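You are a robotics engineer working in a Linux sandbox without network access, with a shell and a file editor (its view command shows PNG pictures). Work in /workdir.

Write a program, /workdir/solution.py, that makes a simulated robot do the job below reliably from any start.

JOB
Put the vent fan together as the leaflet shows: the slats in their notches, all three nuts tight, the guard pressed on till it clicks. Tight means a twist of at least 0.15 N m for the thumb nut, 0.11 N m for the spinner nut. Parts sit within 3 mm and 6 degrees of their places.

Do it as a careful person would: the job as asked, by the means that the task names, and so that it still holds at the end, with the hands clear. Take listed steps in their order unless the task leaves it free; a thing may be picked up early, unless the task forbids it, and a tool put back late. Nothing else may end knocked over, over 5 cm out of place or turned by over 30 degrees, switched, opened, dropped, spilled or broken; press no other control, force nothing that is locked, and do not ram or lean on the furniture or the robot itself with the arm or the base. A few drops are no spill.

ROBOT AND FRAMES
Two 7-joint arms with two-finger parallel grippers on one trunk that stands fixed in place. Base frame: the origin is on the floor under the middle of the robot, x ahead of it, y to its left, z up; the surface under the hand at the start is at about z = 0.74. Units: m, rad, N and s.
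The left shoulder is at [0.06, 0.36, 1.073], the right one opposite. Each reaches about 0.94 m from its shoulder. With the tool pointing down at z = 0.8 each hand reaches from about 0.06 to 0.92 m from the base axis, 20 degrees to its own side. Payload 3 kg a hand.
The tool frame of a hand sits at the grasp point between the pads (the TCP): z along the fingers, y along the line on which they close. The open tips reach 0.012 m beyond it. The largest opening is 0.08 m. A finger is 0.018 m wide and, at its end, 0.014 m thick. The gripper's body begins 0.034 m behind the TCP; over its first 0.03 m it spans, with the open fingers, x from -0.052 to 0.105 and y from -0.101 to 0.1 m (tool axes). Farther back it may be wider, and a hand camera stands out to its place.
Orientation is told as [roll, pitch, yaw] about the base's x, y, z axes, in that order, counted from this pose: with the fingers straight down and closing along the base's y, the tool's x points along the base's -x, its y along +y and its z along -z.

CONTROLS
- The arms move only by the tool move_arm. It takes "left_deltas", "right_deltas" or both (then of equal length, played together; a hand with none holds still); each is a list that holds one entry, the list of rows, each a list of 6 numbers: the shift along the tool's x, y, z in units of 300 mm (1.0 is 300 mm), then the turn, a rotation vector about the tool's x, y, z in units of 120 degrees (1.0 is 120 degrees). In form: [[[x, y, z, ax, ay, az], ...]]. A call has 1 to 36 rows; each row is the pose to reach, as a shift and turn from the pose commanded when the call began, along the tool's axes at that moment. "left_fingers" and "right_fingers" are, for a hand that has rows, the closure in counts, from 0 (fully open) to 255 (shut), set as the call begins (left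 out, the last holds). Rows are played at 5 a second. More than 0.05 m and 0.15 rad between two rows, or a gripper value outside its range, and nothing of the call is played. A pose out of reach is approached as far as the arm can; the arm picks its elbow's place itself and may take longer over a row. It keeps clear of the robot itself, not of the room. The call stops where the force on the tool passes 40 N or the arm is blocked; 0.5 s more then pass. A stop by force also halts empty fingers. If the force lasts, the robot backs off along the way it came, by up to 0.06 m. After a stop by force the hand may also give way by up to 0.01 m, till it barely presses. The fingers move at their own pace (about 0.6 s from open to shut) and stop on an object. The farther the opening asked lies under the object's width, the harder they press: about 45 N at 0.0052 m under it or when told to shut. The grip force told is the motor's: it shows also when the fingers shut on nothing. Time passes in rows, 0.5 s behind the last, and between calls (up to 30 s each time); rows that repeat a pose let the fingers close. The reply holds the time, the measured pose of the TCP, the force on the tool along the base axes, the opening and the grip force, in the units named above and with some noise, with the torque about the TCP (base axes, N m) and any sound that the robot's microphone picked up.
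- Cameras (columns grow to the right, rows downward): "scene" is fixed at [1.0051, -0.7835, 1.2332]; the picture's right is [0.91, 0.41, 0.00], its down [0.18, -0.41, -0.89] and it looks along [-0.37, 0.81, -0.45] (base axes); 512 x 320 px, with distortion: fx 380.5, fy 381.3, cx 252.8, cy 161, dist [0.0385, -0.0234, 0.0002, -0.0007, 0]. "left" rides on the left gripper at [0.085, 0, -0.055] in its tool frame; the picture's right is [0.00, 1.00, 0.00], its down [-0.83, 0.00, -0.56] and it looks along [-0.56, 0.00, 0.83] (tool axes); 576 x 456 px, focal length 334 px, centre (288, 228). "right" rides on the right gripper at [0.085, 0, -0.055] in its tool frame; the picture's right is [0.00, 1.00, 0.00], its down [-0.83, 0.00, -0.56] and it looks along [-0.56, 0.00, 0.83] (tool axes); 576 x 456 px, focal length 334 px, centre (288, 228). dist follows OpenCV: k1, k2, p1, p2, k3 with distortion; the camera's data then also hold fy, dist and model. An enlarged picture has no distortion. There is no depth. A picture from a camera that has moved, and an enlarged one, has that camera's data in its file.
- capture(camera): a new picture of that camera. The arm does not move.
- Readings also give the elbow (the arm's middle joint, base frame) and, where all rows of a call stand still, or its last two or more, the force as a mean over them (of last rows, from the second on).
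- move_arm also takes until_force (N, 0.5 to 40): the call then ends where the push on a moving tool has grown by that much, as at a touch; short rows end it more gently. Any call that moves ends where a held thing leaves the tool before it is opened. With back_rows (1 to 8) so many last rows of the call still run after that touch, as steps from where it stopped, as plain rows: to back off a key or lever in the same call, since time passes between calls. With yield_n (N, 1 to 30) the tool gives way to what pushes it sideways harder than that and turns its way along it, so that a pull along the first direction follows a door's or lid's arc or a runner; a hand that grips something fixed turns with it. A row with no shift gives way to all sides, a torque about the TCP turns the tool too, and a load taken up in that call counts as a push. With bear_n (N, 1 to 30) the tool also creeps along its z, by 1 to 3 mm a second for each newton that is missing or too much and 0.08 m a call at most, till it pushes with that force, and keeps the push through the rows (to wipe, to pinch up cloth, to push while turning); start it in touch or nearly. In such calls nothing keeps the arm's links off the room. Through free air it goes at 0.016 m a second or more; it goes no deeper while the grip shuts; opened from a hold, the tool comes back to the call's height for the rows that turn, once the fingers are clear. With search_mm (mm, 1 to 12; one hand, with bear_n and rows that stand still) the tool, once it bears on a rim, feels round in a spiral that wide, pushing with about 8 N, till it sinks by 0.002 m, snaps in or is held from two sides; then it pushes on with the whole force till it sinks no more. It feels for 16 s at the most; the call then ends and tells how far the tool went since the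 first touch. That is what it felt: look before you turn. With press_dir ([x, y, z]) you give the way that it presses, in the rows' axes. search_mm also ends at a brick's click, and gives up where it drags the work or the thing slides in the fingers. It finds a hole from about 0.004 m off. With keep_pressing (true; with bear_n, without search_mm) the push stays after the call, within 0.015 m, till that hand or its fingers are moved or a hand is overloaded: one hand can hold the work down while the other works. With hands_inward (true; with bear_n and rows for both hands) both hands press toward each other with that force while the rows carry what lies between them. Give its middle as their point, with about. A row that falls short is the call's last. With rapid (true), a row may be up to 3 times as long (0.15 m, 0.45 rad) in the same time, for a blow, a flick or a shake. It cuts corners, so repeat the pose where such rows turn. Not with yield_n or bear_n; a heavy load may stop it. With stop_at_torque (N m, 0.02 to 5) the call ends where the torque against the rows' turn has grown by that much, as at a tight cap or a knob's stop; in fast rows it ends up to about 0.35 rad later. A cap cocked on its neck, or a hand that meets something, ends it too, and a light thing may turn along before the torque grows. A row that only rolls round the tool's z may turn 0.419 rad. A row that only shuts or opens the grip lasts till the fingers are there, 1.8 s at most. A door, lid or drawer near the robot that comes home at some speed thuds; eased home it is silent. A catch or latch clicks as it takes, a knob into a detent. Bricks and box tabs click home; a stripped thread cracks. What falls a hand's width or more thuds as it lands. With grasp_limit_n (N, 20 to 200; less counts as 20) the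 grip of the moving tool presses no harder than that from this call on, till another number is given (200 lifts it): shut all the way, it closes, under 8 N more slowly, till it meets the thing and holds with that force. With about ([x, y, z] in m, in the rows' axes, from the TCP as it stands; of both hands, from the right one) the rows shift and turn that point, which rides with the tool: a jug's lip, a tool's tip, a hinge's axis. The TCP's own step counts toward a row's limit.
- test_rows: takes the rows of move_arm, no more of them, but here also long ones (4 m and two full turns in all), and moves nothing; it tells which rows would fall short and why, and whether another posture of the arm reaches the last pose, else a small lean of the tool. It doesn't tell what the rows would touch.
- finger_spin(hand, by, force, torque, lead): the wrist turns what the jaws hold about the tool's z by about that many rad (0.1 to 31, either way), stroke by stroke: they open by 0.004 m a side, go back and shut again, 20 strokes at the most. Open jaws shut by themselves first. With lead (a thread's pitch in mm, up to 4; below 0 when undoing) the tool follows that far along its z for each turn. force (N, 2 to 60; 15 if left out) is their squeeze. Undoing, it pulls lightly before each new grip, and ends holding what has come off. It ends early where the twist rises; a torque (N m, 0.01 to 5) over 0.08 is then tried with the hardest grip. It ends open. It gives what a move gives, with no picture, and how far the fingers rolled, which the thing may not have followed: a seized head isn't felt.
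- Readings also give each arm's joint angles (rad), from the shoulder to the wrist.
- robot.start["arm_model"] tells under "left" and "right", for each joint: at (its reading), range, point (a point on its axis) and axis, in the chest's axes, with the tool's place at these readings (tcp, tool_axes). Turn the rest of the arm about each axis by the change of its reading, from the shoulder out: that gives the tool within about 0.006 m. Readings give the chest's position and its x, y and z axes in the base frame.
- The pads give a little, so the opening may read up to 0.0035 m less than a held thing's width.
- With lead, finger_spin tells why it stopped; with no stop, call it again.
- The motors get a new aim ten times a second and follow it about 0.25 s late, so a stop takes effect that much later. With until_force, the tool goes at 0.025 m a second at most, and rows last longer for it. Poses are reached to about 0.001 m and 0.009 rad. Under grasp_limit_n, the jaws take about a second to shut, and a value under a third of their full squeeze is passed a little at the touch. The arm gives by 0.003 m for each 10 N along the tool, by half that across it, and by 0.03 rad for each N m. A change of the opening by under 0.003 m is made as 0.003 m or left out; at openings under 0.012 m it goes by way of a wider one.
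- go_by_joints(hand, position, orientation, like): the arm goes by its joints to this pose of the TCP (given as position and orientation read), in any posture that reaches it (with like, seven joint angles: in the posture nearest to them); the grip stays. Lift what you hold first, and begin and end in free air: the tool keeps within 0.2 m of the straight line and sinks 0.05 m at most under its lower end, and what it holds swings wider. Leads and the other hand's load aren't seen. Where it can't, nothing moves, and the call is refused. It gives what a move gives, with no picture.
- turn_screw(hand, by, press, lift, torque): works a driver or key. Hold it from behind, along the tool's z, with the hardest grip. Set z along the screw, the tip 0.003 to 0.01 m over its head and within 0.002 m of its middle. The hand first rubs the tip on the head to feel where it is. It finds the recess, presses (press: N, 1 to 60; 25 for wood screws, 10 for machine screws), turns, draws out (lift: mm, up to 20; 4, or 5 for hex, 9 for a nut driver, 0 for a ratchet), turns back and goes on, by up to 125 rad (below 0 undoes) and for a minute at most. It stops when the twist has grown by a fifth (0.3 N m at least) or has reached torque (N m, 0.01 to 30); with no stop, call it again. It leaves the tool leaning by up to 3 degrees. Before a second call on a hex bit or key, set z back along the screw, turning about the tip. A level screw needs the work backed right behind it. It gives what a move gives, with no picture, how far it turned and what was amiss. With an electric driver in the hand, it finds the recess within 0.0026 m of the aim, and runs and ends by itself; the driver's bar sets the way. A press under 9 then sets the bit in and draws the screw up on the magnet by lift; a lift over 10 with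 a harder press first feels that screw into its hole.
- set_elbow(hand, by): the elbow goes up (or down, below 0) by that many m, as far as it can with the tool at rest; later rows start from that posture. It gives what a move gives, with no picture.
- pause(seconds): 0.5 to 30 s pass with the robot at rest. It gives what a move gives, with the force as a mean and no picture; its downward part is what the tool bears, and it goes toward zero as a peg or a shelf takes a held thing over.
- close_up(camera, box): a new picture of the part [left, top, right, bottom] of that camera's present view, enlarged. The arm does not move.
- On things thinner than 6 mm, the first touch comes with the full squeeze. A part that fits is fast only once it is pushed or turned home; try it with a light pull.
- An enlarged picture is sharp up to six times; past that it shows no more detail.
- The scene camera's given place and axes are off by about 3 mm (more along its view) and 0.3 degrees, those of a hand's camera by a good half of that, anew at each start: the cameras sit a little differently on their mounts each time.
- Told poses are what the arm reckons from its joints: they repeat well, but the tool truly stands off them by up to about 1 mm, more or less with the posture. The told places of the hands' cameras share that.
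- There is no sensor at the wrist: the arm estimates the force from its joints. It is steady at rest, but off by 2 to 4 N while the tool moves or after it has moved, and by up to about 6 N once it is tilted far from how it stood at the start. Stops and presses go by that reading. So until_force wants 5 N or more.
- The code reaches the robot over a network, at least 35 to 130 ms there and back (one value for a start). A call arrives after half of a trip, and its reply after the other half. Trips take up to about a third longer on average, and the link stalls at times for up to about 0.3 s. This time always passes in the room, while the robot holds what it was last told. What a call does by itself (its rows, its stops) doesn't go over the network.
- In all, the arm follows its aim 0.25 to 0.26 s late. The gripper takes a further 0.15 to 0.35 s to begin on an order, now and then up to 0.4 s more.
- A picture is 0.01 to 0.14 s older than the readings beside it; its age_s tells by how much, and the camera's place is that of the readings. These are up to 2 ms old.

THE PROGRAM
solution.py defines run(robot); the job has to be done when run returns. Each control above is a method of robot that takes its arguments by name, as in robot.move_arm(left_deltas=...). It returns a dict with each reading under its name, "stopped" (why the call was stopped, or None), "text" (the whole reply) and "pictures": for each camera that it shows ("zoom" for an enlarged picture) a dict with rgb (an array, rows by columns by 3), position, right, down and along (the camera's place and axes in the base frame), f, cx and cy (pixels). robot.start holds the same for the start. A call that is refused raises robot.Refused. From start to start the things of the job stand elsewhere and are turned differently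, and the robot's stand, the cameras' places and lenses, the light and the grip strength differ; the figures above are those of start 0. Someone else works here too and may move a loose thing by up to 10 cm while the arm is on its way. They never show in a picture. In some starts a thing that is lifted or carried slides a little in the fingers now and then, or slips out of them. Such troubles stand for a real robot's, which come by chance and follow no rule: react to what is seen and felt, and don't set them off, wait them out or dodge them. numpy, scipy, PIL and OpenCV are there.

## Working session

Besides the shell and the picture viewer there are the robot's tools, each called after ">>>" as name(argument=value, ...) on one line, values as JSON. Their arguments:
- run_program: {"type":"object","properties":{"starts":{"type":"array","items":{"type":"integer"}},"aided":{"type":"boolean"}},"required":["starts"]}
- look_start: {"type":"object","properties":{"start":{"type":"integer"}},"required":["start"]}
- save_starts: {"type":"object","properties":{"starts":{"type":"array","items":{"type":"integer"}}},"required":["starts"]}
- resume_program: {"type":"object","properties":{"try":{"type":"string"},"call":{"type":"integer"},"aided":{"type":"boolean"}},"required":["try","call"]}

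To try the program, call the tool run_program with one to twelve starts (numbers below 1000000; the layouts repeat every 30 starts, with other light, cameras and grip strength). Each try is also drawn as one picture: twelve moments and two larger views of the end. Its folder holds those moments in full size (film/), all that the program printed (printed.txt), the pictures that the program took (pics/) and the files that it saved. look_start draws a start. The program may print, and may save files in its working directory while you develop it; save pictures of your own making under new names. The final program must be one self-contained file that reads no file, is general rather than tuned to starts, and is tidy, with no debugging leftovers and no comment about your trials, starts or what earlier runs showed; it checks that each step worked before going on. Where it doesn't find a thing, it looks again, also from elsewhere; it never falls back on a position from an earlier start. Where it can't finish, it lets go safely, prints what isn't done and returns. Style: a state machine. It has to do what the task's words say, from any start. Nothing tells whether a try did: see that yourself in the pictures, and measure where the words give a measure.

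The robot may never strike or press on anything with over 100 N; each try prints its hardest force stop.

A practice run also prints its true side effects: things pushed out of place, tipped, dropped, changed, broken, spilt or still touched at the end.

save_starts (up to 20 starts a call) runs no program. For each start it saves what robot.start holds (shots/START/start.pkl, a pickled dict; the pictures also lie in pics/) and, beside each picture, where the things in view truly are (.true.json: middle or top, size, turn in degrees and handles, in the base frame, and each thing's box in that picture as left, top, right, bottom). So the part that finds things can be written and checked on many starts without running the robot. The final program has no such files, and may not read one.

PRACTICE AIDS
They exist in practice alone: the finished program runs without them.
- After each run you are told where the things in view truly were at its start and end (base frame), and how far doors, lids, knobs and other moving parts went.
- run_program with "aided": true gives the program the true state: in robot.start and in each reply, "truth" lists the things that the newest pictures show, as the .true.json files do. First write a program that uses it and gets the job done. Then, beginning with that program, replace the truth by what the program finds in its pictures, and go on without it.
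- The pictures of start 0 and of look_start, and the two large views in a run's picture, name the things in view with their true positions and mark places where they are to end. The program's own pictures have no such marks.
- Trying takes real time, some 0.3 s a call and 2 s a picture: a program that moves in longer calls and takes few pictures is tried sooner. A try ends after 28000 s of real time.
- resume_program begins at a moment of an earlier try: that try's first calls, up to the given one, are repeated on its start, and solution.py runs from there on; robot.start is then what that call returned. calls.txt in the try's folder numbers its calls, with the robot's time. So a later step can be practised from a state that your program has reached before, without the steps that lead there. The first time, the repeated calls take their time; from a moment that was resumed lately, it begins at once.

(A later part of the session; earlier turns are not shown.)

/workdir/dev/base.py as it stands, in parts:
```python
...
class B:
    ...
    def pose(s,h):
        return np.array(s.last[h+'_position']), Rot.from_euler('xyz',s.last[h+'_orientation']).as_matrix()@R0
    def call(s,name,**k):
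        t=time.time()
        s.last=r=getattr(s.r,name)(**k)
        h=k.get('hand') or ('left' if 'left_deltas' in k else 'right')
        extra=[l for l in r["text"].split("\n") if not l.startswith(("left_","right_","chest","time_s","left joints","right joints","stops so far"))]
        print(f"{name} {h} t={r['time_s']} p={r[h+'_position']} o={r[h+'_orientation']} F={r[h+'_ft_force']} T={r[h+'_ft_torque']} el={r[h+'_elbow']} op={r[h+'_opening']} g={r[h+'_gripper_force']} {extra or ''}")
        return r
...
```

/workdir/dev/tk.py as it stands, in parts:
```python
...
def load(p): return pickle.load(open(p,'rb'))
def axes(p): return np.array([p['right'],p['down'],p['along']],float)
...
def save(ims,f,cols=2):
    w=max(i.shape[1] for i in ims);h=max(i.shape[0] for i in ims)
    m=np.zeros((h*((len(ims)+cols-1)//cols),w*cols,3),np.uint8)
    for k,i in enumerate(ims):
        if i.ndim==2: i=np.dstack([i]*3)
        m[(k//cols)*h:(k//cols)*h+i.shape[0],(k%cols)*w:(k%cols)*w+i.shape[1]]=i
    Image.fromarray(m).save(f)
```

View /workdir/pics/m.png

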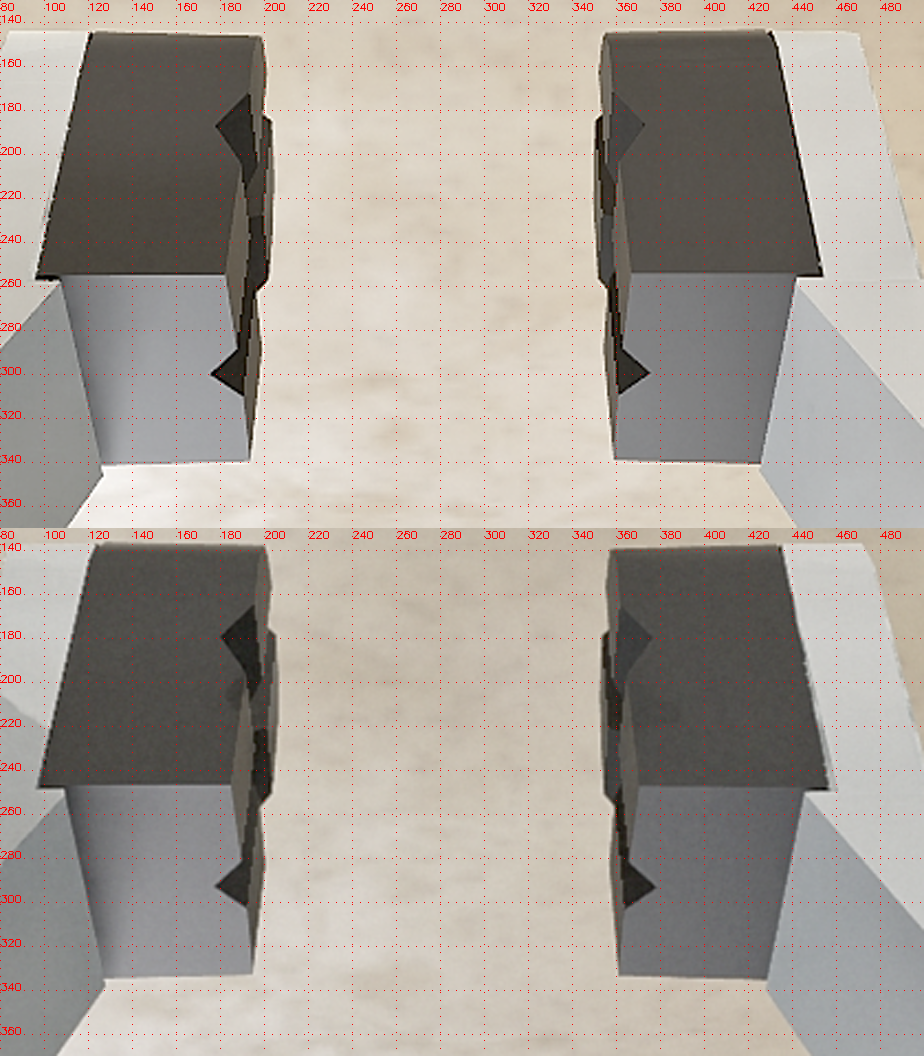

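```bash
mkdir -p /workdir/src; cd /workdir/src; cat > p1_geometry.py <<'EOF'
import cv2
import numpy as np
from scipy.spatial.transform import Rotation

MM = 0.001
DEG = np.pi / 180


# ---------------------------------------------------------------- geometry

def pose_of(place=(0, 0, 0), axes=np.eye(3)):
    pose = np.eye(4)
    pose[:3, :3], pose[:3, 3] = axes, place
    return pose


def spin(vector):
    return Rotation.from_rotvec(vector).as_matrix()


def upright(x, y, z, yaw=0.0):
    return pose_of((x, y, z), spin([0, 0, yaw]))


def shifted(pose, x=0.0, y=0.0, z=0.0):
    return pose_of((x, y, z)) @ pose


def carry(pose, points):
    return np.asarray(points, float) @ pose[:3, :3].T + pose[:3, 3]


def inverse(pose):
    return np.linalg.inv(pose)


def yaw_of(pose):
    return np.arctan2(pose[1, 0], pose[0, 0])


def tilt_of(pose):
    return np.arccos(min(1.0, abs(pose[2, 2])))


def wrap(angle, period=2 * np.pi):
    return (angle + period / 2) % period - period / 2


def gap(one, other):
    """Distance and angle between two poses."""
    turn = Rotation.from_matrix(one[:3, :3].T @ other[:3, :3]).magnitude()
    return np.linalg.norm(one[:3, 3] - other[:3, 3]), turn


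class Shape:
    """A part's model, given in mm: its sharp edges, its solid bodies and a few coloured spots."""

    def __init__(self, spacing):
        self.spacing = spacing
        self.points, self.tangents = np.zeros((0, 3)), np.zeros((0, 3))
        self.groups = np.zeros(0, int)
        self.boxes, self.tubes, self.spots = [], [], []

    def _add(self, points, tangents):
        self.groups = np.r_[self.groups, np.full(len(points), self.groups.max(initial=-1) + 1)]
        self.points = np.vstack([self.points, points * MM])
        self.tangents = np.vstack([self.tangents, np.broadcast_to(tangents, points.shape)])

    def line(self, start, end):
        start, end = np.array(start, float), np.array(end, float)
        length = np.linalg.norm(end - start)
        count = max(2, round(length / self.spacing))
        self._add(start + np.outer((np.arange(count) + 0.5) / count, end - start), (end - start) / length)

    def rectangle(self, x0, x1, y0, y1, z):
        corners = [(x0, y0, z), (x1, y0, z), (x1, y1, z), (x0, y1, z)]
        for i in range(4):
            self.line(corners[i - 1], corners[i])

    def circle(self, radius, z, x=0.0, y=0.0):
        turn = np.linspace(0, 2 * np.pi, max(16, round(2 * np.pi * radius / self.spacing)), endpoint=False)
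        cos, sin = np.cos(turn), np.sin(turn)
        self._add(np.c_[x + radius * cos, y + radius * sin, z + 0 * turn], np.c_[-sin, cos, 0 * turn])

    def box(self, x0, x1, y0, y1, z0, z1):
        self.boxes.append(np.sort([[x0, y0, z0], [x1, y1, z1]], axis=0) * MM)

    def tube(self, outer, z0, z1, inner=0.0, x=0.0, y=0.0):
        self.tubes.append(np.array([outer, inner, z0, z1, x, y]) * MM)

    def paint(self, colour, points):
        self.spots.append((colour, np.array(points, float) * MM))

    def hides(self, eye, points, grow):
        """Which of the points the bodies, grown by a margin, hide from the eye (all in the part's axes)."""
        rays = points - eye
        rays[np.abs(rays) < 1e-9] = 1e-9
        hidden = np.zeros(len(points), bool)
        for low, high in self.boxes:
            ends = np.sort([(low - grow - eye) / rays, (high + grow - eye) / rays], axis=0)
            hidden |= np.maximum(ends[0].max(1), 0) < np.minimum(ends[1].min(1), 1)
        for outer, inner, z0, z1, x, y in self.tubes:
            ends = np.sort([(z0 - grow - eye[2]) / rays[:, 2], (z1 + grow - eye[2]) / rays[:, 2]], axis=0)
            first, last = np.maximum(ends[0], 0), np.minimum(ends[1], 1)
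            start, flat = eye[:2] - (x, y), rays[:, :2]
            nearest = np.clip(-(flat @ start) / (flat ** 2).sum(1), first, last)
            reach = [np.linalg.norm(start + flat * t[:, None], axis=1) for t in (nearest, first, last)]
            hidden |= (first < last) & (reach[0] < outer + grow) & (np.maximum(*reach[1:]) > inner - grow)
        return hidden
EOF
cat > p3_vision.py <<'EOF'


# ---------------------------------------------------------------- seeing

ALONG = np.array([-85.0, 0.0, 125.0]) / np.hypot(85.0, 125.0)
MOUNT = pose_of((0.085, 0.0, -0.055), np.c_[(0, 1, 0), np.cross(ALONG, (0, 1, 0)), ALONG])
CHROMA_GAIN = 2.0
FAINTEST_EDGE = 0.012


class View:
    """A hand camera's picture with the poses of tool and camera."""

    def __init__(self, picture, place, opening, mount):
        told = np.c_[picture["right"], picture["down"], picture["along"]]
        self.tool = pose_of(place, Rotation.from_matrix(told @ MOUNT[:3, :3].T).as_matrix())
        self.camera = self.tool @ mount
        self.focal, self.centre = picture["f"], np.array([picture["cx"], picture["cy"]]) - 0.5
        self.rgb = np.asarray(picture["rgb"])[..., :3]
        self.fingers = finger_shape(opening)
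        light = np.log(self.rgb.astype(np.float32) + 25)
        grey = light.mean(2, keepdims=True)
        self.tones = cv2.GaussianBlur(grey + CHROMA_GAIN * cv2.GaussianBlur(light - grey, (0, 0), 0.7), (0, 0), 0.7)

    def project(self, points):
        local = carry(inverse(self.camera), points)
        depth = np.maximum(local[..., 2:], 1e-3)
        return self.focal * local[..., :2] / depth + self.centre, depth[..., 0]

    def contains(self, pixels, border=3):
        return ((pixels > border) & (pixels < np.array(self.rgb.shape[1::-1]) - 1 - border)).all(-1)

    def sees(self, points, others=()):
        """Which points lie in the picture, clear of the fingers and of other (shape, pose) pairs."""
        seen = self.contains(self.project(points)[0])
        for shape, pose in [(self.fingers, self.tool), *others]:
            back = inverse(pose)
            seen &= ~shape.hides(carry(back, self.camera[:3, 3]), carry(back, points), 0.7 * MM)
        return seen

    @staticmethod
    def sample(image, pixels):
        pixels = pixels.astype(np.float32)
        return cv2.remap(image, pixels[..., 0], pixels[..., 1], cv2.INTER_LINEAR, borderMode=cv2.BORDER_REPLICATE)

    def edges(self, shape, pose, reach, others=()):
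        """Looks across each visible model edge, up to reach (m) either way, for the picture's edge."""
        points = carry(pose, shape.points)
        keep = self.sees(points, others)
        keep &= ~shape.hides(carry(inverse(pose), self.camera[:3, 3]), shape.points, -0.15 * MM)
        if not keep.any():
            return None
        points = points[keep]
        pixels, depth = self.project(points)
        along = self.project(points + 1e-4 * shape.tangents[keep] @ pose[:3, :3].T)[0] - pixels
        along /= np.linalg.norm(along, axis=1, keepdims=True) + 1e-12
        across = along[:, ::-1] * (-1, 1)
        scale = self.focal / depth
        span = np.maximum(reach * scale, 2.0)
        steps = np.arange(-np.ceil(span.max()) - 1.5, np.ceil(span.max()) + 1.6, 0.5)
        lines = pixels[:, None] + steps[None, :, None] * across[:, None]
        width = np.clip(0.3 * shape.spacing * MM * scale, 0.7, 3.0)[:, None, None] * along[:, None]
        profile = sum(self.sample(self.tones, lines + side * width) for side in (-1, 0, 1)) / 3
        slope = np.linalg.norm(profile[:, 2:] - profile[:, :-2], axis=2) / np.sqrt(3)
        before, here, after, steps = slope[:, :-2], slope[:, 1:-1], slope[:, 2:], steps[2:-2]
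        peaks = (here >= before) & (here > after) & (here > FAINTEST_EDGE) & (np.abs(steps) <= span[:, None])
        merit = peaks * np.sqrt(np.minimum(here, 0.25)) * np.exp(-(steps / span[:, None]) ** 2)
        rows, best = np.arange(len(points)), merit.argmax(1)
        before, here, after = before[rows, best], here[rows, best], after[rows, best]
        offset = steps[best] + 0.25 * (after - before) / np.maximum(2 * here - before - after, 1e-6)
        weight = peaks[rows, best] * np.minimum(here / 0.06, 1.0)
        weight = weight / (1 + (offset / np.maximum(0.35 * span, 0.8)) ** 2)
        # How the offset, in pixels, changes as the point moves.
        local = np.c_[across, -(across * (pixels - self.centre)).sum(1) / self.focal] * scale[:, None]
        return {"points": points, "offset": offset, "weight": weight, "scale": scale, "keep": keep,
                "found": peaks[rows, best], "gain": local @ self.camera[:3, :3].T}


def fit(shape, guess, views, spread, reach=3 * MM, others=(), prior=None):
    """Moves a pose till the model's edges lie on the pictures' edges.

    spread gives how far the pose may lie off the prior: shifts along and turns about the base's axes.
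    Returns the pose and the share of the model's visible edges that the pictures bear out.
    """
    pose, prior = guess.copy(), guess if prior is None else prior
    stiffness = 1 / np.square(spread)
    for span in np.r_[np.geomspace(reach, 0.4 * MM, 7), [0.4 * MM] * 2]:
        error = np.r_[prior[:3, 3] - pose[:3, 3], Rotation.from_matrix(prior[:3, :3] @ pose[:3, :3].T).as_rotvec()]
        normal, pull, hits = np.diag(stiffness), stiffness * error, []
        for view in views:
            edges = view.edges(shape, pose, span, others)
            if edges is None:
                continue
            rows = np.c_[edges["gain"], np.cross(edges["points"] - pose[:3, 3], edges["gain"])]
            weight = edges["weight"] / (1 + (0.25 * MM * edges["scale"]) ** 2)
            normal = normal + rows.T @ (rows * weight[:, None])
            pull = pull + rows.T @ (weight * edges["offset"])
            hits.extend(edges["found"] & (np.abs(edges["offset"]) < np.maximum(0.35 * MM * edges["scale"], 0.8)))
        if len(hits) < 12:
            return guess, 0.0
        step = np.linalg.solve(normal, pull)
        pose = pose_of(pose[:3, 3] + step[:3], spin(step[3:]) @ pose[:3, :3])
    return pose, float(np.mean(hits))
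EOF
cat > p2_shapes.py <<'EOF'


# ---------------------------------------------------------------- the parts

NOTCHES = (32, 4, -24, -52)
STUD = 66


def finger_shape(opening):
    shape = Shape(1.0)
    for side in (-1, 1):
        pad = side * opening / MM / 2
        shape.box(-9, 9, pad, pad + side * 14, -6, 12)
        shape.box(-10.5, 10.5, pad + side * 8, pad + side * 22, -14, -4)
        shape.box(-11, 11, pad + side * 10, pad + side * 28, -40, -14)
    return shape


def frame_shape():
    """x points to the label; the origin is the middle of the underside."""
    shape = Shape(2.0)
    shape.rectangle(-80, 80, -80, 80, 16)
    shape.rectangle(64, 76, -30, 30, 16)
    for side in (-1, 1):
        shape.line((side * 58.5, -54, 16), (side * 58.5, 54, 16))
        for x in NOTCHES:
            shape.line((x + 6, side * 56, 16), (x + 22, side * 56, 16))
            shape.line((x - 3, side * 65.5, 16), (x + 3, side * 65.5, 16))
        shape.box(side * 58.5, side * 80, -80, 80, 0, 16)
        shape.box(-80, 80, side * 65.5, side * 80, 0, 16)
        shape.tube(2.5, 16, 30, x=side * STUD, y=-side * STUD)
    return shape


FRAME = frame_shape()
EOF
cd ../dev; cat > lib.py <<'EOF'
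import sys,glob,pickle,json,os
for _f in sorted(glob.glob('/workdir/src/p[123]*.py')): exec(compile(open(_f).read(),_f,'exec'))
sys.path.insert(0,'/workdir/dev'); import tk
def loadv(path,h,mount=None):
    p=pickle.load(open(path,'rb'))
    if 'last' in p: place,op=p['last'][h+'_position'],p['last'][h+'_opening']
    else:
        told=np.c_[p['right'],p['down'],p['along']]; place=p['position']-told@MOUNT[:3,:3].T@MOUNT[:3,3]; op=0.08
    return View(p,place,op,MOUNT if mount is None else mount)
def overlay(v,items,k=2,crop=True,others=()):
    im=cv2.resize(v.rgb,None,fx=k,fy=k,interpolation=cv2.INTER_CUBIC); allp=[]
    for shape,pose in items:
        e=v.edges(shape,pose,0.4*MM,others)
        if e is None: continue
        px=(v.project(e['points'])[0]+0.5)*k-0.5; allp.append(px)
        ok=e['found']&(np.abs(e['offset'])<np.maximum(0.35*MM*e['scale'],0.8))
        for q,o in zip(px,ok): cv2.circle(im,(int(q[0]*16),int(q[1]*16)),14,(0,255,0) if o else (255,0,0),-1,cv2.LINE_AA,4)
    if crop and allp:
        a=np.vstack(allp);lo=np.maximum(a.min(0)-25,0).astype(int);hi=(a.max(0)+25).astype(int); im=im[lo[1]:hi[1],lo[0]:hi[0]]
    return im
def sheet(ims,f,cols=3,w=520,h=None):
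    h=h or int(w*0.8); out=[]
    for i in ims:
        s=min(w/i.shape[1],h/i.shape[0]); out.append(cv2.resize(i,None,fx=s,fy=s,interpolation=cv2.INTER_AREA if s<1 else cv2.INTER_CUBIC))
    tk.save(out,f,cols)
def show(T): return np.round(np.r_[T[:3,3]*1000,Rotation.from_matrix(T[:3,:3]).as_euler('xyz',degrees=True)],2)
def bundle(items,views,mount=None,free=(2e-3,2e-3,1e-6,4e-3,4e-3,4e-3),spread=(.01,.01,.003,1e-6,1e-6,.1)):
    """items: [shape,pose]; one camera mount for all views"""
    mount=MOUNT.copy() if mount is None else mount.copy(); m0=mount.copy(); n=len(items); p0=[it[1].copy() for it in items]
    for span in np.r_[np.geomspace(4*MM,.4*MM,10),[.4*MM]*4]:
        H=np.diag(1/np.square(np.r_[free,np.tile(spread,n)]))
        err=[np.r_[a[:3,3]-b[:3,3],Rotation.from_matrix(a[:3,:3]@b[:3,:3].T).as_rotvec()] for a,b in [(m0,mount)]+[(a,it[1]) for a,it in zip(p0,items)]]
        g=H@np.concatenate(err); res=[]
        for v in views:
            v.camera=v.tool@mount
            for i,(sh,T) in enumerate(items):
                e=v.edges(sh,T,span)
                if e is None: continue
                J=np.zeros((len(e['offset']),6+6*n))
                J[:,6+6*i:12+6*i]=np.c_[e['gain'],np.cross(e['points']-T[:3,3],e['gain'])]
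                J[:,:3]=-e['gain']@v.tool[:3,:3]; J[:,3:6]=-np.cross(e['points']-v.camera[:3,3],e['gain'])@v.tool[:3,:3]
                H=H+J.T@(J*e['weight'][:,None]); g=g+J.T@(e['weight']*e['offset']); res.append(np.sqrt(np.average(e['offset']**2,weights=e['weight']+1e-9)))
        d=np.linalg.solve(H,g)
        mount=pose_of(mount[:3,3]+d[:3],spin(d[3:6])@mount[:3,:3])
        for i,it in enumerate(items):
            s=d[6+6*i:12+6*i]; it[1]=pose_of(it[1][:3,3]+s[:3],spin(s[3:])@it[1][:3,:3])
    for v in views: v.camera=v.tool@mount
    return mount,res
def dmount(m): return np.round(np.r_[(m[:3,3]-MOUNT[:3,3])*1e3,Rotation.from_matrix(m[:3,:3]@MOUNT[:3,:3].T).as_rotvec()*1e3],2)
def groupfix(shape,obs,span=1*MM,others=()):
    """per edge group: least-squares shift (lateral, z) in mm over (view,pose) pairs"""
    out={}
    for v,T in obs:
        e=v.edges(shape,T,span,others)
        if e is None: continue
        t=shape.tangents[e['keep']]; lat=np.cross(t,[0,0,1.]); up=np.cross(lat,t); gl=e['gain']@T[:3,:3]*MM
        for g,a,b,o,w,f in zip(shape.groups[e['keep']],(gl*lat).sum(1),(gl*up).sum(1),e['offset'],e['weight'],e['found']): out.setdefault(g,[]).append((a,b,o,w,f))
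    for g in sorted(out):
        a=np.array(out[g]);J=a[:,:2];w=a[:,3]
        d=np.linalg.solve(J.T@(J*w[:,None])+np.eye(2)*.5,J.T@(w*a[:,2])); l=(J[:,0]*w)@a[:,2]/((J[:,0]**2)@w+1e-9)
        P=shape.points[shape.groups==g]*1e3; t=shape.tangents[shape.groups==g][0]
        print(f'g{g} p0={np.round(P[0],1)} out={np.round(np.cross(t,[0,0,1]))} n={len(a)} found={a[:,4].mean():.2f} w={w.mean():.2f} lat,z={np.round(d,2)} latonly={l:.2f}')
EOF
cat > t1.py <<'EOF'
from lib import *
TR={0:(.644,-.014,90),10:(.76,.07,90),3:(.536,-.001,-5),5:(.646,.097,94)}
obs=[];ims=[];mounts={}
for s in TR:
    for h in('left','right'):
        vs=[loadv(f'../runs/017_start{s}/{h}_{n}.pkl',h) for n in ['over']+[f'cal{i}' for i in range(6)]+['fing80']]
        it=[[FRAME,upright(*TR[s][:2],.74,(TR[s][2]-90)*DEG)]]
        m,res=bundle(it,vs); mounts[s,h]=m
        print(s,h,dmount(m),show(it[0][1]),np.round(res,2))
        per=[fit(FRAME,it[0][1],[v],(.01,.01,.003,1e-6,1e-6,.1),1*MM) for v in vs]
        print('     per view',[ (list(np.round((T-it[0][1])[:3,3]*1e3,1).tolist()),round(q,2)) for T,q in per])
        obs+=[(v,it[0][1]) for v in vs[1:]]
        if h=='right': ims.append(overlay(vs[2],it))
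groupfix(FRAME,obs); sheet(ims,'../pics/m.png',2,760); pickle.dump(mounts,open('mounts.pkl','wb'))
EOF
time python t1.py
```

```text
0 left [ 1.23  0.23 -0.   -0.79 -2.57  3.47] [ 6.4484e+02 -1.3180e+01  7.3822e+02  0.0000e+00  0.0000e+00 -1.4000e-01] [0.3  0.23 0.38 0.21 0.51 0.24 0.32 0.18]
     per view [([0.2, -0.4, -0.6], 0.93), ([0.1, -0.0, -0.2], 1.0), ([0.1, 0.1, 0.1], 0.9), ([-0.0, -0.1, -0.1], 0.99), ([-0.3, 0.1, -0.1], 0.9), ([0.1, 0.0, 0.1], 0.99), ([-0.1, -0.2, 0.2], 0.96), ([0.1, 0.0, 0.0], 1.0)]
0 right [-0.39  1.27  0.   -1.69  0.19 -2.56] [ 6.4458e+02 -1.3270e+01  7.4012e+02  0.0000e+00  0.0000e+00 -5.0000e-02] [0.27 0.24 0.45 0.27 0.46 0.19 0.26 0.21]
     per view [([0.2, 0.5, -0.4], 1.0), ([0.1, 0.1, 0.1], 1.0), ([0.1, -0.3, 0.5], 0.93), ([0.1, 0.1, -0.0], 1.0), ([-0.3, -0.3, 0.1], 0.91), ([0.1, -0.0, -0.0], 1.0), ([-0.1, -0.1, -0.2], 1.0), ([0.1, 0.0, -0.1], 1.0)]
10 left [-0.75 -1.62 -0.    4.32  4.42 -1.75] [7.5998e+02 7.0890e+01 7.4056e+02 0.0000e+00 0.0000e+00 1.5000e-01] [0.23 0.19 0.29 0.21 0.31 0.2  0.25 0.24]
     per view [([0.2, -0.4, -0.4], 0.96), ([0.1, -0.0, -0.1], 1.0), ([-0.0, 0.2, 0.1], 0.97), ([-0.2, -0.0, -0.2], 1.0), ([-0.0, 0.1, -0.0], 0.95), ([0.1, -0.1, -0.2], 1.0), ([-0.1, -0.0, 0.1], 0.99), ([0.1, 0.0, 0.0], 1.0)]
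10 right [-0.92 -0.58  0.   -0.25  3.6   0.37] [ 7.6035e+02  6.8980e+01  7.4111e+02  0.0000e+00  0.0000e+00 -5.0000e-02] [0.45 0.34 0.39 0.36 0.42 0.34 0.38 0.38]
     per view [([-0.3, -0.6, 0.5], 0.86), ([0.0, -0.0, -0.1], 0.96), ([-0.0, -0.0, 0.1], 0.84), ([-0.0, 0.1, -0.1], 0.92), ([-0.0, -0.2, 0.1], 0.83), ([0.0, -0.1, -0.0], 0.95), ([-0.1, -0.0, 0.2], 0.93), ([0.2, 0.2, -0.1], 0.97)]
3 left [-0.93  0.7   0.   -0.26 -1.   -2.59] [535.81  -1.22 739.02  -0.    -0.   -94.95] [0.27 0.26 0.3  0.27 0.31 0.24 0.39 0.3 ]
     per view [([-0.1, -0.0, 0.2], 0.96), ([-0.0, 0.1, -0.0], 0.99), ([-0.0, -0.1, 0.2], 0.99), ([-0.0, -0.0, 0.1], 0.98), ([-0.1, 0.2, 0.0], 0.99), ([0.0, 0.0, -0.2], 1.0), ([0.1, -0.0, -0.1], 0.86), ([0.3, -0.0, -0.1], 0.98)]
3 right [-0.35  0.31  0.    1.5   0.58  1.52] [536.23  -1.42 740.97   0.    -0.   -94.98] [0.3  0.3  0.37 0.26 0.4  0.3  0.25 0.29]
     per view [([0.0, 0.1, -0.1], 0.96), ([-0.1, -0.2, 0.0], 0.99), ([-0.1, -0.2, 0.1], 0.81), ([0.0, 0.0, -0.1], 0.99), ([0.1, 0.0, -0.1], 0.81), ([0.1, 0.1, 0.1], 0.99), ([-0.2, -0.0, 0.2], 0.98), ([0.0, 0.1, 0.0], 0.99)]
5 left [-0.67  0.43 -0.   -2.97 -3.52  0.77] [645.54  96.47 738.86  -0.     0.     4.21] [0.4  0.32 0.35 0.39 0.33 0.33 0.37 0.29]
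     per view [([-0.1, 0.2, 0.2], 0.88), ([0.1, 0.1, -0.0], 0.97), ([0.1, 0.0, -0.1], 0.91), ([-0.1, -0.1, 0.3], 0.96), ([-0.1, -0.1, 0.1], 0.9), ([-0.1, -0.0, -0.1], 0.97), ([0.1, 0.0, -0.1], 0.91), ([0.1, -0.0, -0.0], 0.97)]
5 right [-0.61 -0.64 -0.   -0.26  1.8   1.47] [645.38  96.41 739.33  -0.     0.     4.21] [0.29 0.24 0.28 0.31 0.3  0.24 0.31 0.28]
     per view [([0.3, 0.5, -0.7], 0.95), ([-0.1, 0.1, 0.1], 1.0), ([-0.0, -0.0, -0.0], 0.97), ([0.0, 0.2, -0.1], 1.0), ([-0.1, 0.0, 0.0], 0.99), ([-0.0, -0.1, -0.1], 0.99), ([0.2, -0.0, -0.0], 1.0), ([0.0, -0.1, 0.1], 1.0)]
g0 p0=[-80.  79.  16.] out=[-1.  0.  0.] n=3871 found=1.00 w=0.91 lat,z=[0.01 0.05] latonly=0.01
g1 p0=[-79. -80.  16.] out=[ 0. -1.  0.] n=4131 found=1.00 w=0.88 lat,z=[ 0.1  -0.18] latonly=0.06
g2 p0=[ 80. -79.  16.] out=[1. 0. 0.] n=3862 found=0.99 w=0.89 lat,z=[ 0.11 -0.11] latonly=0.04
g3 p0=[79. 80. 16.] out=[ 0.  1. -0.] n=4116 found=1.00 w=0.91 lat,z=[ 0.1  -0.13] latonly=0.05
g4 p0=[64. 29. 16.] out=[-1.  0.  0.] n=1500 found=1.00 w=0.88 lat,z=[0.21 0.3 ] latonly=0.05
g5 p0=[ 65. -30.  16.] out=[ 0. -1.  0.] n=300 found=1.00 w=0.83 lat,z=[-0.15  0.31] latonly=-0.13
g6 p0=[ 76. -29.  16.] out=[1. 0. 0.] n=1500 found=1.00 w=0.73 lat,z=[-0.54  0.45] latonly=-0.25
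g7 p0=[75. 30. 16.] out=[ 0.  1. -0.] n=300 found=1.00 w=0.83 lat,z=[-0.16  0.3 ] latonly=-0.10
g8 p0=[-58.5 -53.   16. ] out=[1. 0. 0.] n=3018 found=1.00 w=0.86 lat,z=[ 0.03 -0.  ] latonly=0.03
g9 p0=[ 39. -56.  16.] out=[ 0. -1.  0.] n=444 found=1.00 w=0.83 lat,z=[-0.12  0.18] latonly=-0.09
g10 p0=[ 30.  -65.5  16. ] out=[ 0. -1.  0.] n=168 found=0.99 w=0.66 lat,z=[-0.24 -0.07] latonly=-0.26
g11 p0=[ 11. -56.  16.] out=[ 0. -1.  0.] n=448 found=1.00 w=0.85 lat,z=[-0.08  0.16] latonly=-0.06
g12 p0=[  2.  -65.5  16. ] out=[ 0. -1.  0.] n=168 found=0.98 w=0.66 lat,z=[-0.24 -0.03] latonly=-0.25
g13 p0=[-17. -56.  16.] out=[ 0. -1.  0.] n=448 found=1.00 w=0.82 lat,z=[-0.08  0.1 ] latonly=-0.07
g14 p0=[-26.  -65.5  16. ] out=[ 0. -1.  0.] n=168 found=0.99 w=0.69 lat,z=[-0.21  0.04] latonly=-0.21
g15 p0=[-45. -56.  16.] out=[ 0. -1.  0.] n=448 found=1.00 w=0.82 lat,z=[-0.09  0.13] latonly=-0.07
g16 p0=[-54.  -65.5  16. ] out=[ 0. -1.  0.] n=168 found=0.98 w=0.68 lat,z=[-0.2   0.03] latonly=-0.20
g17 p0=[ 58.5 -53.   16. ] out=[1. 0. 0.] n=2703 found=1.00 w=0.88 lat,z=[ 0.08 -0.07] latonly=0.04
g18 p0=[39. 56. 16.] out=[ 0. -1.  0.] n=448 found=1.00 w=0.87 lat,z=[0.12 0.2 ] latonly=0.07
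g19 p0=[30.  65.5 16. ] out=[ 0. -1.  0.] n=162 found=0.98 w=0.61 lat,z=[0.34 0.03] latonly=0.34
g20 p0=[11. 56. 16.] out=[ 0. -1.  0.] n=433 found=1.00 w=0.91 lat,z=[0.08 0.2 ] latonly=0.03
g21 p0=[ 2.  65.5 16. ] out=[ 0. -1.  0.] n=162 found=1.00 w=0.65 lat,z=[ 0.3  -0.04] latonly=0.32
g22 p0=[-17.  56.  16.] out=[ 0. -1.  0.] n=432 found=1.00 w=0.91 lat,z=[0.09 0.23] latonly=0.03
g23 p0=[-26.   65.5  16. ] out=[ 0. -1.  0.] n=162 found=1.00 w=0.69 lat,z=[ 0.27 -0.01] latonly=0.27
g24 p0=[-45.  56.  16.] out=[ 0. -1.  0.] n=432 found=1.00 w=0.89 lat,z=[0.11 0.22] latonly=0.04
g25 p0=[-54.   65.5  16. ] out=[ 0. -1.  0.] n=162 found=1.00 w=0.71 lat,z=[0.23 0.01] latonly=0.23
real	0m12.372s
user	0m8.687s
sys	0m0.687s
```

View /workdir/pics/m.png

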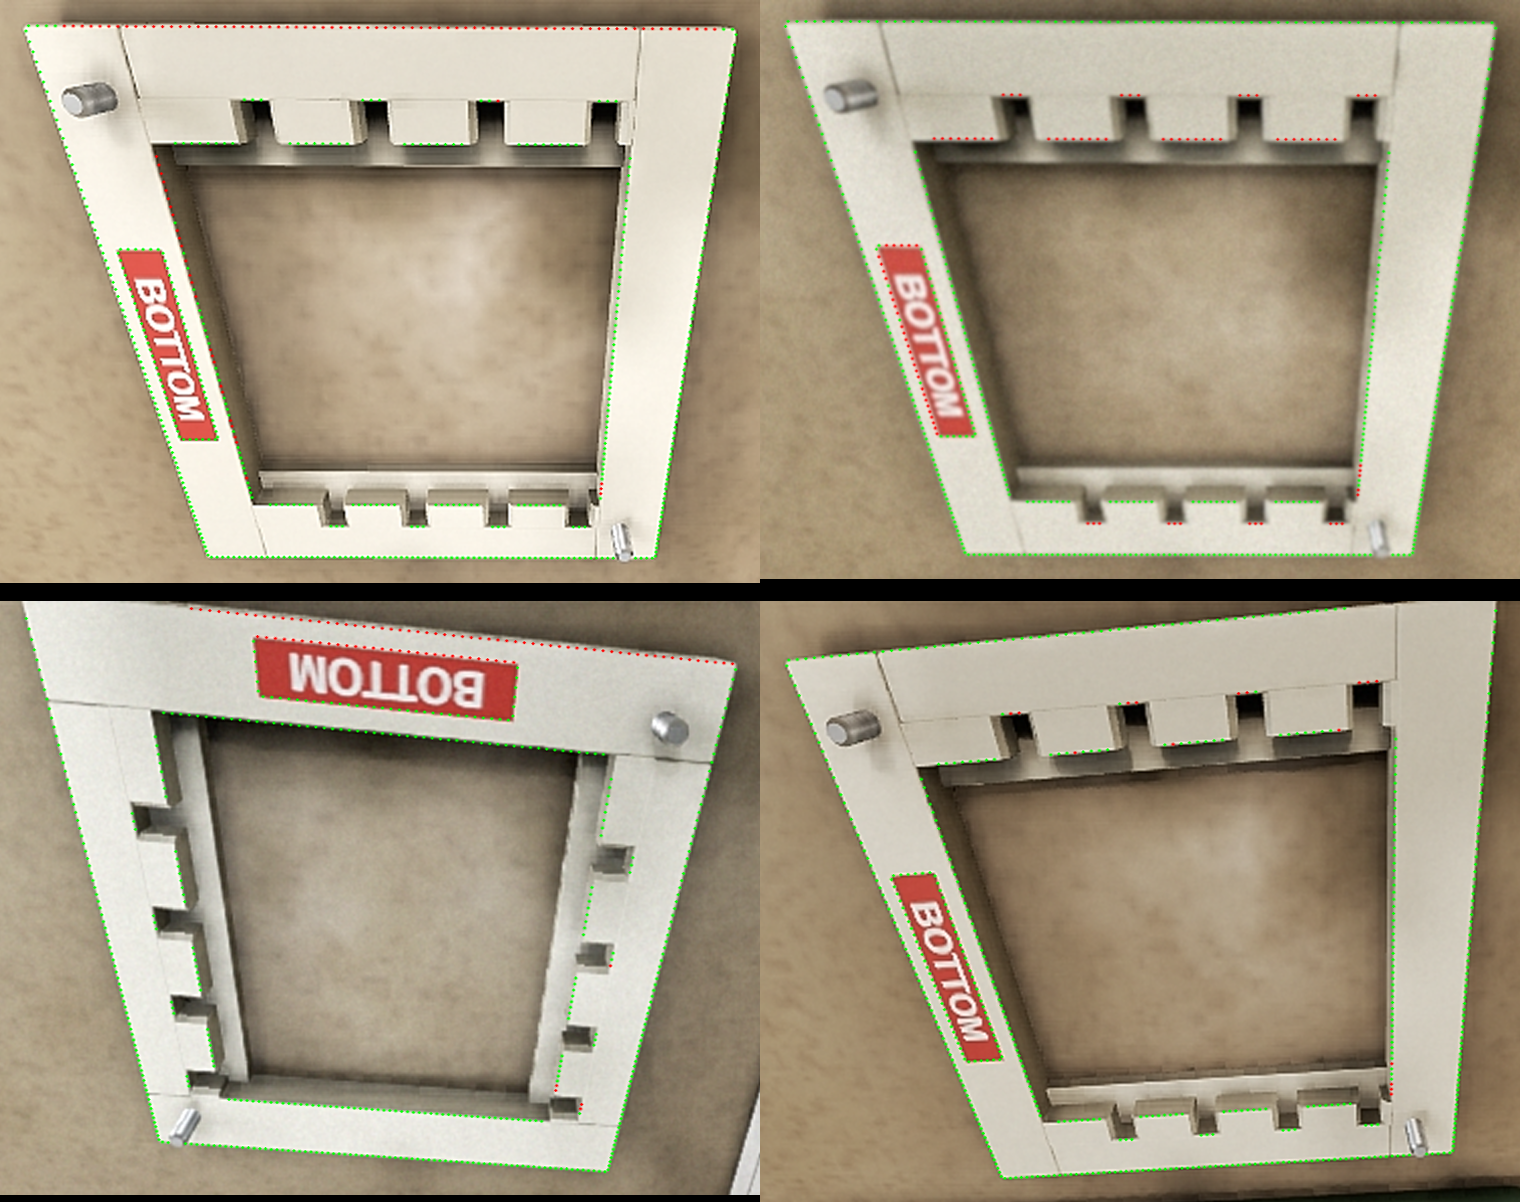

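>>> save_starts(starts=[30,31,32,33,34,35,36,37,38,39,40,41,42,43,44,60,61,62,63,64])

```text
shots/30: start.pkl, pics/000_scene.true.json, pics/000_right.true.json, pics/000_left.true.json
shots/31: start.pkl, pics/000_scene.true.json, pics/000_right.true.json, pics/000_left.true.json
shots/32: start.pkl, pics/000_scene.true.json, pics/000_right.true.json, pics/000_left.true.json
shots/33: start.pkl, pics/000_scene.true.json, pics/000_right.true.json, pics/000_left.true.json
shots/34: start.pkl, pics/000_scene.true.json, pics/000_right.true.json, pics/000_left.true.json
shots/35: start.pkl, pics/000_scene.true.json, pics/000_right.true.json, pics/000_left.true.json
shots/36: start.pkl, pics/000_scene.true.json, pics/000_right.true.json, pics/000_left.true.json
shots/37: start.pkl, pics/000_scene.true.json, pics/000_right.true.json, pics/000_left.true.json
shots/38: start.pkl, pics/000_scene.true.json, pics/000_right.true.json, pics/000_left.true.json
shots/39: start.pkl, pics/000_scene.true.json, pics/000_right.true.json, pics/000_left.true.json
shots/40: start.pkl, pics/000_scene.true.json, pics/000_right.true.json, pics/000_left.true.json
shots/41: start.pkl, pics/000_scene.true.json, pics/000_right.true.json, pics/000_left.true.json
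shots/42: start.pkl, pics/000_scene.true.json, pics/000_right.true.json, pics/000_left.true.json
shots/43: start.pkl, pics/000_scene.true.json, pics/000_right.true.json, pics/000_left.true.json
shots/44: start.pkl, pics/000_scene.true.json, pics/000_right.true.json, pics/000_left.true.json
shots/60: start.pkl, pics/000_scene.true.json, pics/000_right.true.json, pics/000_left.true.json
shots/61: start.pkl, pics/000_scene.true.json, pics/000_right.true.json, pics/000_left.true.json
shots/62: start.pkl, pics/000_scene.true.json, pics/000_right.true.json, pics/000_left.true.json
shots/63: start.pkl, pics/000_scene.true.json, pics/000_right.true.json, pics/000_left.true.json
shots/64: start.pkl, pics/000_scene.true.json, pics/000_right.true.json, pics/000_left.true.json
```

```bash
cd /workdir/src; python - <<'EOF'
s=open('p3_vision.py').read()
s=s.replace("""        light = np.log(self.rgb.astype(np.float32) + 25)
        grey""","""        light = self.rgb.astype(np.float32)
        grey""")
s=s.replace("""        before, here, after, steps = slope[:, :-2], slope[:, 1:-1], slope[:, 2:], steps[2:-2]
        peaks = (here >= before) & (here > after) & (here > FAINTEST_EDGE) & (np.abs(steps) <= span[:, None])
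        merit = peaks * np.sqrt(np.minimum(here, 0.25)) * np.exp(-(steps / span[:, None]) ** 2)
""","""        before, here, after, steps = slope[:, :-2], slope[:, 1:-1], slope[:, 2:], steps[2:-2]
        contrast = here / (profile[:, 2:-2].mean(2) + 25)
        peaks = (here >= before) & (here > after) & (contrast > FAINTEST_EDGE) & (np.abs(steps) <= span[:, None])
        merit = peaks * np.sqrt(np.minimum(contrast, 0.25)) * np.exp(-(steps / span[:, None]) ** 2)
""")
s=s.replace("np.minimum(here / 0.06, 1.0)","np.minimum(contrast[rows, best] / 0.06, 1.0)")
open('p3_vision.py','w').write(s)
EOF
cd ../dev; python t1.py | grep -v "per view" | cut -c1-150 | head -22
```

```text
0 left [ 1.27  0.16 -0.   -1.02 -2.56  3.3 ] [ 6.4484e+02 -1.3210e+01  7.3818e+02  0.0000e+00  0.0000e+00 -1.3000e-01] [0.26 0.22 0.39 0.17 0.47 0.24 
0 right [-0.41  1.28 -0.   -1.67  0.23 -2.51] [ 6.4459e+02 -1.3280e+01  7.4011e+02  0.0000e+00 -0.0000e+00 -6.0000e-02] [0.28 0.23 0.44 0.26 0.46 0.18
10 left [-0.74 -1.64 -0.    4.29  4.44 -1.88] [7.5999e+02 7.0880e+01 7.4055e+02 0.0000e+00 0.0000e+00 1.6000e-01] [0.22 0.2  0.26 0.22 0.31 0.2  0.24 
10 right [-0.84 -0.48  0.    0.12  3.67  0.46] [ 7.6038e+02  6.8980e+01  7.4098e+02 -0.0000e+00 -0.0000e+00 -5.0000e-02] [0.3  0.21 1.36 0.21 0.35 0.2
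3 left [-0.95  0.69  0.   -0.33 -0.87 -2.55] [535.84  -1.23 738.98  -0.     0.   -94.95] [0.23 0.26 0.29 0.28 0.31 0.24 0.38 0.31]
3 right [-0.42  0.34  0.    1.61  0.84  1.68] [536.27  -1.45 740.92  -0.    -0.   -94.99] [0.28 0.28 0.4  0.28 0.39 0.32 0.23 0.31]
5 left [-0.64  0.3  -0.   -3.46 -3.26  0.63] [645.55  96.42 738.74  -0.     0.     4.22] [0.29 0.24 0.26 0.28 0.25 0.25 0.31 0.18]
5 right [-0.58 -0.6  -0.   -0.15  1.76  1.64] [645.38  96.4  739.32  -0.     0.     4.21] [0.28 0.25 0.28 0.3  0.29 0.25 0.29 0.29]
g0 p0=[-80.  79.  16.] out=[-1.  0.  0.] n=3872 found=1.00 w=0.92 lat,z=[-0.02  0.03] latonly=-0.01
g1 p0=[-79. -80.  16.] out=[ 0. -1.  0.] n=4132 found=1.00 w=0.89 lat,z=[ 0.08 -0.19] latonly=0.03
g2 p0=[ 80. -79.  16.] out=[1. 0. 0.] n=3862 found=1.00 w=0.90 lat,z=[ 0.12 -0.16] latonly=0.02
g3 p0=[79. 80. 16.] out=[ 0.  1. -0.] n=4117 found=1.00 w=0.92 lat,z=[ 0.06 -0.12] latonly=0.02
g4 p0=[64. 29. 16.] out=[-1.  0.  0.] n=1500 found=1.00 w=0.87 lat,z=[0.29 0.35] latonly=0.10
g5 p0=[ 65. -30.  16.] out=[ 0. -1.  0.] n=300 found=1.00 w=0.87 lat,z=[-0.07  0.33] latonly=-0.06
g6 p0=[ 76. -29.  16.] out=[1. 0. 0.] n=1500 found=1.00 w=0.77 lat,z=[-0.49  0.45] latonly=-0.21
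g7 p0=[75. 30. 16.] out=[ 0.  1. -0.] n=300 found=1.00 w=0.89 lat,z=[-0.08  0.31] latonly=-0.03
g8 p0=[-58.5 -53.   16. ] out=[1. 0. 0.] n=3018 found=1.00 w=0.89 lat,z=[-0.03 -0.01] latonly=-0.03
g9 p0=[ 39. -56.  16.] out=[ 0. -1.  0.] n=444 found=1.00 w=0.88 lat,z=[-0.08  0.23] latonly=-0.05
g10 p0=[ 30.  -65.5  16. ] out=[ 0. -1.  0.] n=168 found=1.00 w=0.80 lat,z=[-0.18  0.02] latonly=-0.17
g11 p0=[ 11. -56.  16.] out=[ 0. -1.  0.] n=448 found=1.00 w=0.88 lat,z=[-0.06  0.22] latonly=-0.03
g12 p0=[  2.  -65.5  16. ] out=[ 0. -1.  0.] n=168 found=1.00 w=0.81 lat,z=[-0.16  0.03] latonly=-0.16
g13 p0=[-17. -56.  16.] out=[ 0. -1.  0.] n=448 found=1.00 w=0.86 lat,z=[-0.06  0.19] latonly=-0.03
```

```bash
cd /workdir/dev; cat > t2.py <<'EOF'
from lib import *
np.set_printoptions(suppress=True,linewidth=200)
mounts=pickle.load(open('mounts.pkl','rb'))
FZ={(0,'left'):738.18,(0,'right'):740.11,(10,'left'):740.55,(10,'right'):740.98,(3,'left'):738.98,(3,'right'):740.92,(5,'left'):738.74,(5,'right'):739.32}
def pads(w):
    s=Shape(.5)
    for side in(-1,1):
        p=w/MM/2
        s.line((9,side*(p+2),11.3),(9,side*(p+9),11.3))
        s.line((9,side*(p+2),-6.5),(9,side*(p+8),-6.5))
        s.line((9,side*(p+10.5),-5),(9,side*(p+10.5),9))
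        s.line((-9,side*(p+2),-6.5),(-9,side*(p+8),-6.5))
    return s
ims=[]
for (s,h),m in mounts.items():
    m=shifted(m,z=(740-FZ[s,h])*MM)
    for w in(80,20):
        v=loadv(f'../runs/017_start{s}/{h}_fing{w}.pkl',h,m); v.fingers=Shape(1)
        sh=pads(w*MM); e=v.edges(sh,v.tool,1.5*MM); g=sh.groups[e['keep']]
        print(s,h,w,np.round([np.median((e['offset']/e['scale'])[g==k])*1e3 for k in range(8)],2))
        if s in(0,10): ims.append(overlay(v,[(sh,v.tool)]))
sheet(ims,'../pics/m.png',2,760,260)
EOF
python t2.py
```

```text
0 left 80 [ 1.03 -0.29  0.97 -0.76 -0.92 -1.05 -1.29 -0.01]
0 left 20 [ 1.05  0.43  0.99 -0.93 -0.96 -0.26 -1.26  0.24]
0 right 80 [-0.37  0.25  1.37  0.52  0.43 -0.47 -0.94 -0.71]
0 right 20 [-0.11  0.3   1.29  0.54 -1.7  -0.38 -0.97 -0.64]
10 left 80 [-0.12 -1.14  1.1  -0.94 -0.98  0.51 -1.1   0.87]
10 left 20 [ 0.61 -1.03  1.03 -0.96 -1.48  0.99 -1.17  0.92]
10 right 80 [ 0.11 -0.92  1.03 -1.21 -0.24  0.12 -1.25  1.27]
10 right 20 [ 1.05 -1.32  1.02 -1.29 -0.96  1.36 -1.26  1.32]
3 left 80 [-0.63  0.4   0.61  0.14  0.72  0.39 -1.11 -0.26]
3 left 20 [-0.59  1.34  0.74 -0.13  0.68 -1.44 -1.23 -0.77]
3 right 80 [ 0.31 -1.4   1.26 -1.36  0.11 -0.19 -0.84  1.28]
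3 right 20 [-0.77 -1.35  1.28 -1.33 -0.38  1.35 -0.86  1.29]
5 left 80 [-0.18 -0.21  0.92 -0.41  0.25 -0.27 -1.13 -0.65]
5 left 20 [-0.08  0.23  1.01 -0.27  0.17  0.13 -1.17  0.34]
5 right 80 [-1.37  1.06  1.15  1.24  1.5  -0.97 -0.87 -1.33]
5 right 20 [-1.31  0.99  1.27  1.31  1.22 -1.02 -0.88 -1.27]
```

View /workdir/pics/m.png

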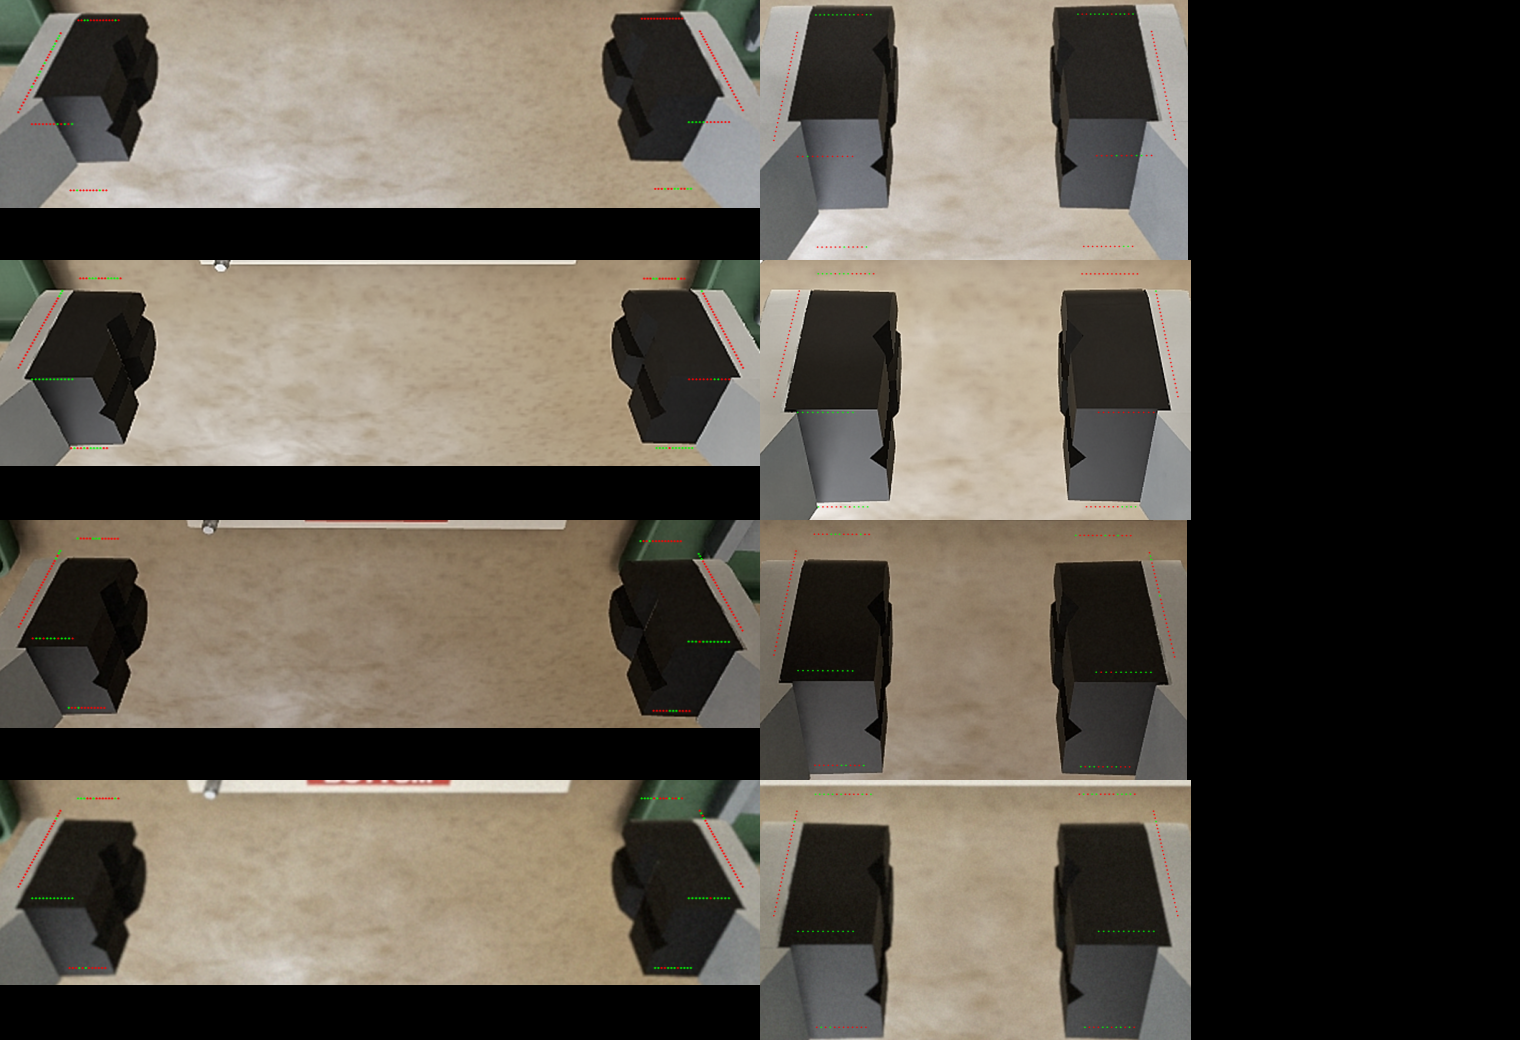

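```bash
cd /workdir/dev; sed -i 's/z=(740-FZ\[s,h\])/z=(FZ[s,h]-740)/; s/10\.5)/9.3)/g; s/11\.3/10.5/g; s/-6\.5/-6.8/g' t2.py; python t2.py
```

```text
0 left 80 [-1.2   0.77 -0.07  1.01  1.35  0.   -0.22 -0.92]
0 left 20 [-1.18  0.68 -0.19  0.94  1.29 -0.67 -0.06 -0.93]
0 right 80 [-1.3   0.72  0.32  1.03  1.04 -0.71  0.12 -1.22]
0 right 20 [-1.19  0.77  0.11  1.06  1.05 -0.85  0.21 -1.15]
10 left 80 [-0.03  0.16  0.03  0.46  0.9  -0.4  -0.06 -0.55]
10 left 20 [-0.06  0.26 -0.14  0.44  0.23 -0.3  -0.   -0.49]
10 right 80 [-1.34  0.71 -0.02  1.04  1.45 -0.26 -0.2  -0.98]
10 right 20 [-1.28  0.77 -0.15  0.98  1.22 -0.69 -0.09 -0.96]
3 left 80 [ 1.05  0.2  -0.42  0.34  0.07 -0.11 -0.06 -0.23]
3 left 20 [311210.01      0.17     -0.42      0.33     -0.9      -0.11     -0.06     -0.25]
3 right 80 [-1.29  0.56  0.22  0.79  1.25 -0.56  0.22 -0.89]
3 right 20 [-1.33  0.6   0.11  0.84  1.23 -0.62  0.32 -0.88]
5 left 80 [ 0.28  0.39 -0.12  0.68  0.02 -0.35 -0.09 -0.64]
5 left 20 [-1.44  0.43 -0.16  0.6   1.1  -0.41  0.01 -0.58]
5 right 80 [ 0.79  0.09  0.09  0.19 -0.14 -0.02  0.17 -0.29]
5 right 20 [-1.45  0.03  0.08  0.24  1.39 -0.06  0.29 -0.22]
```

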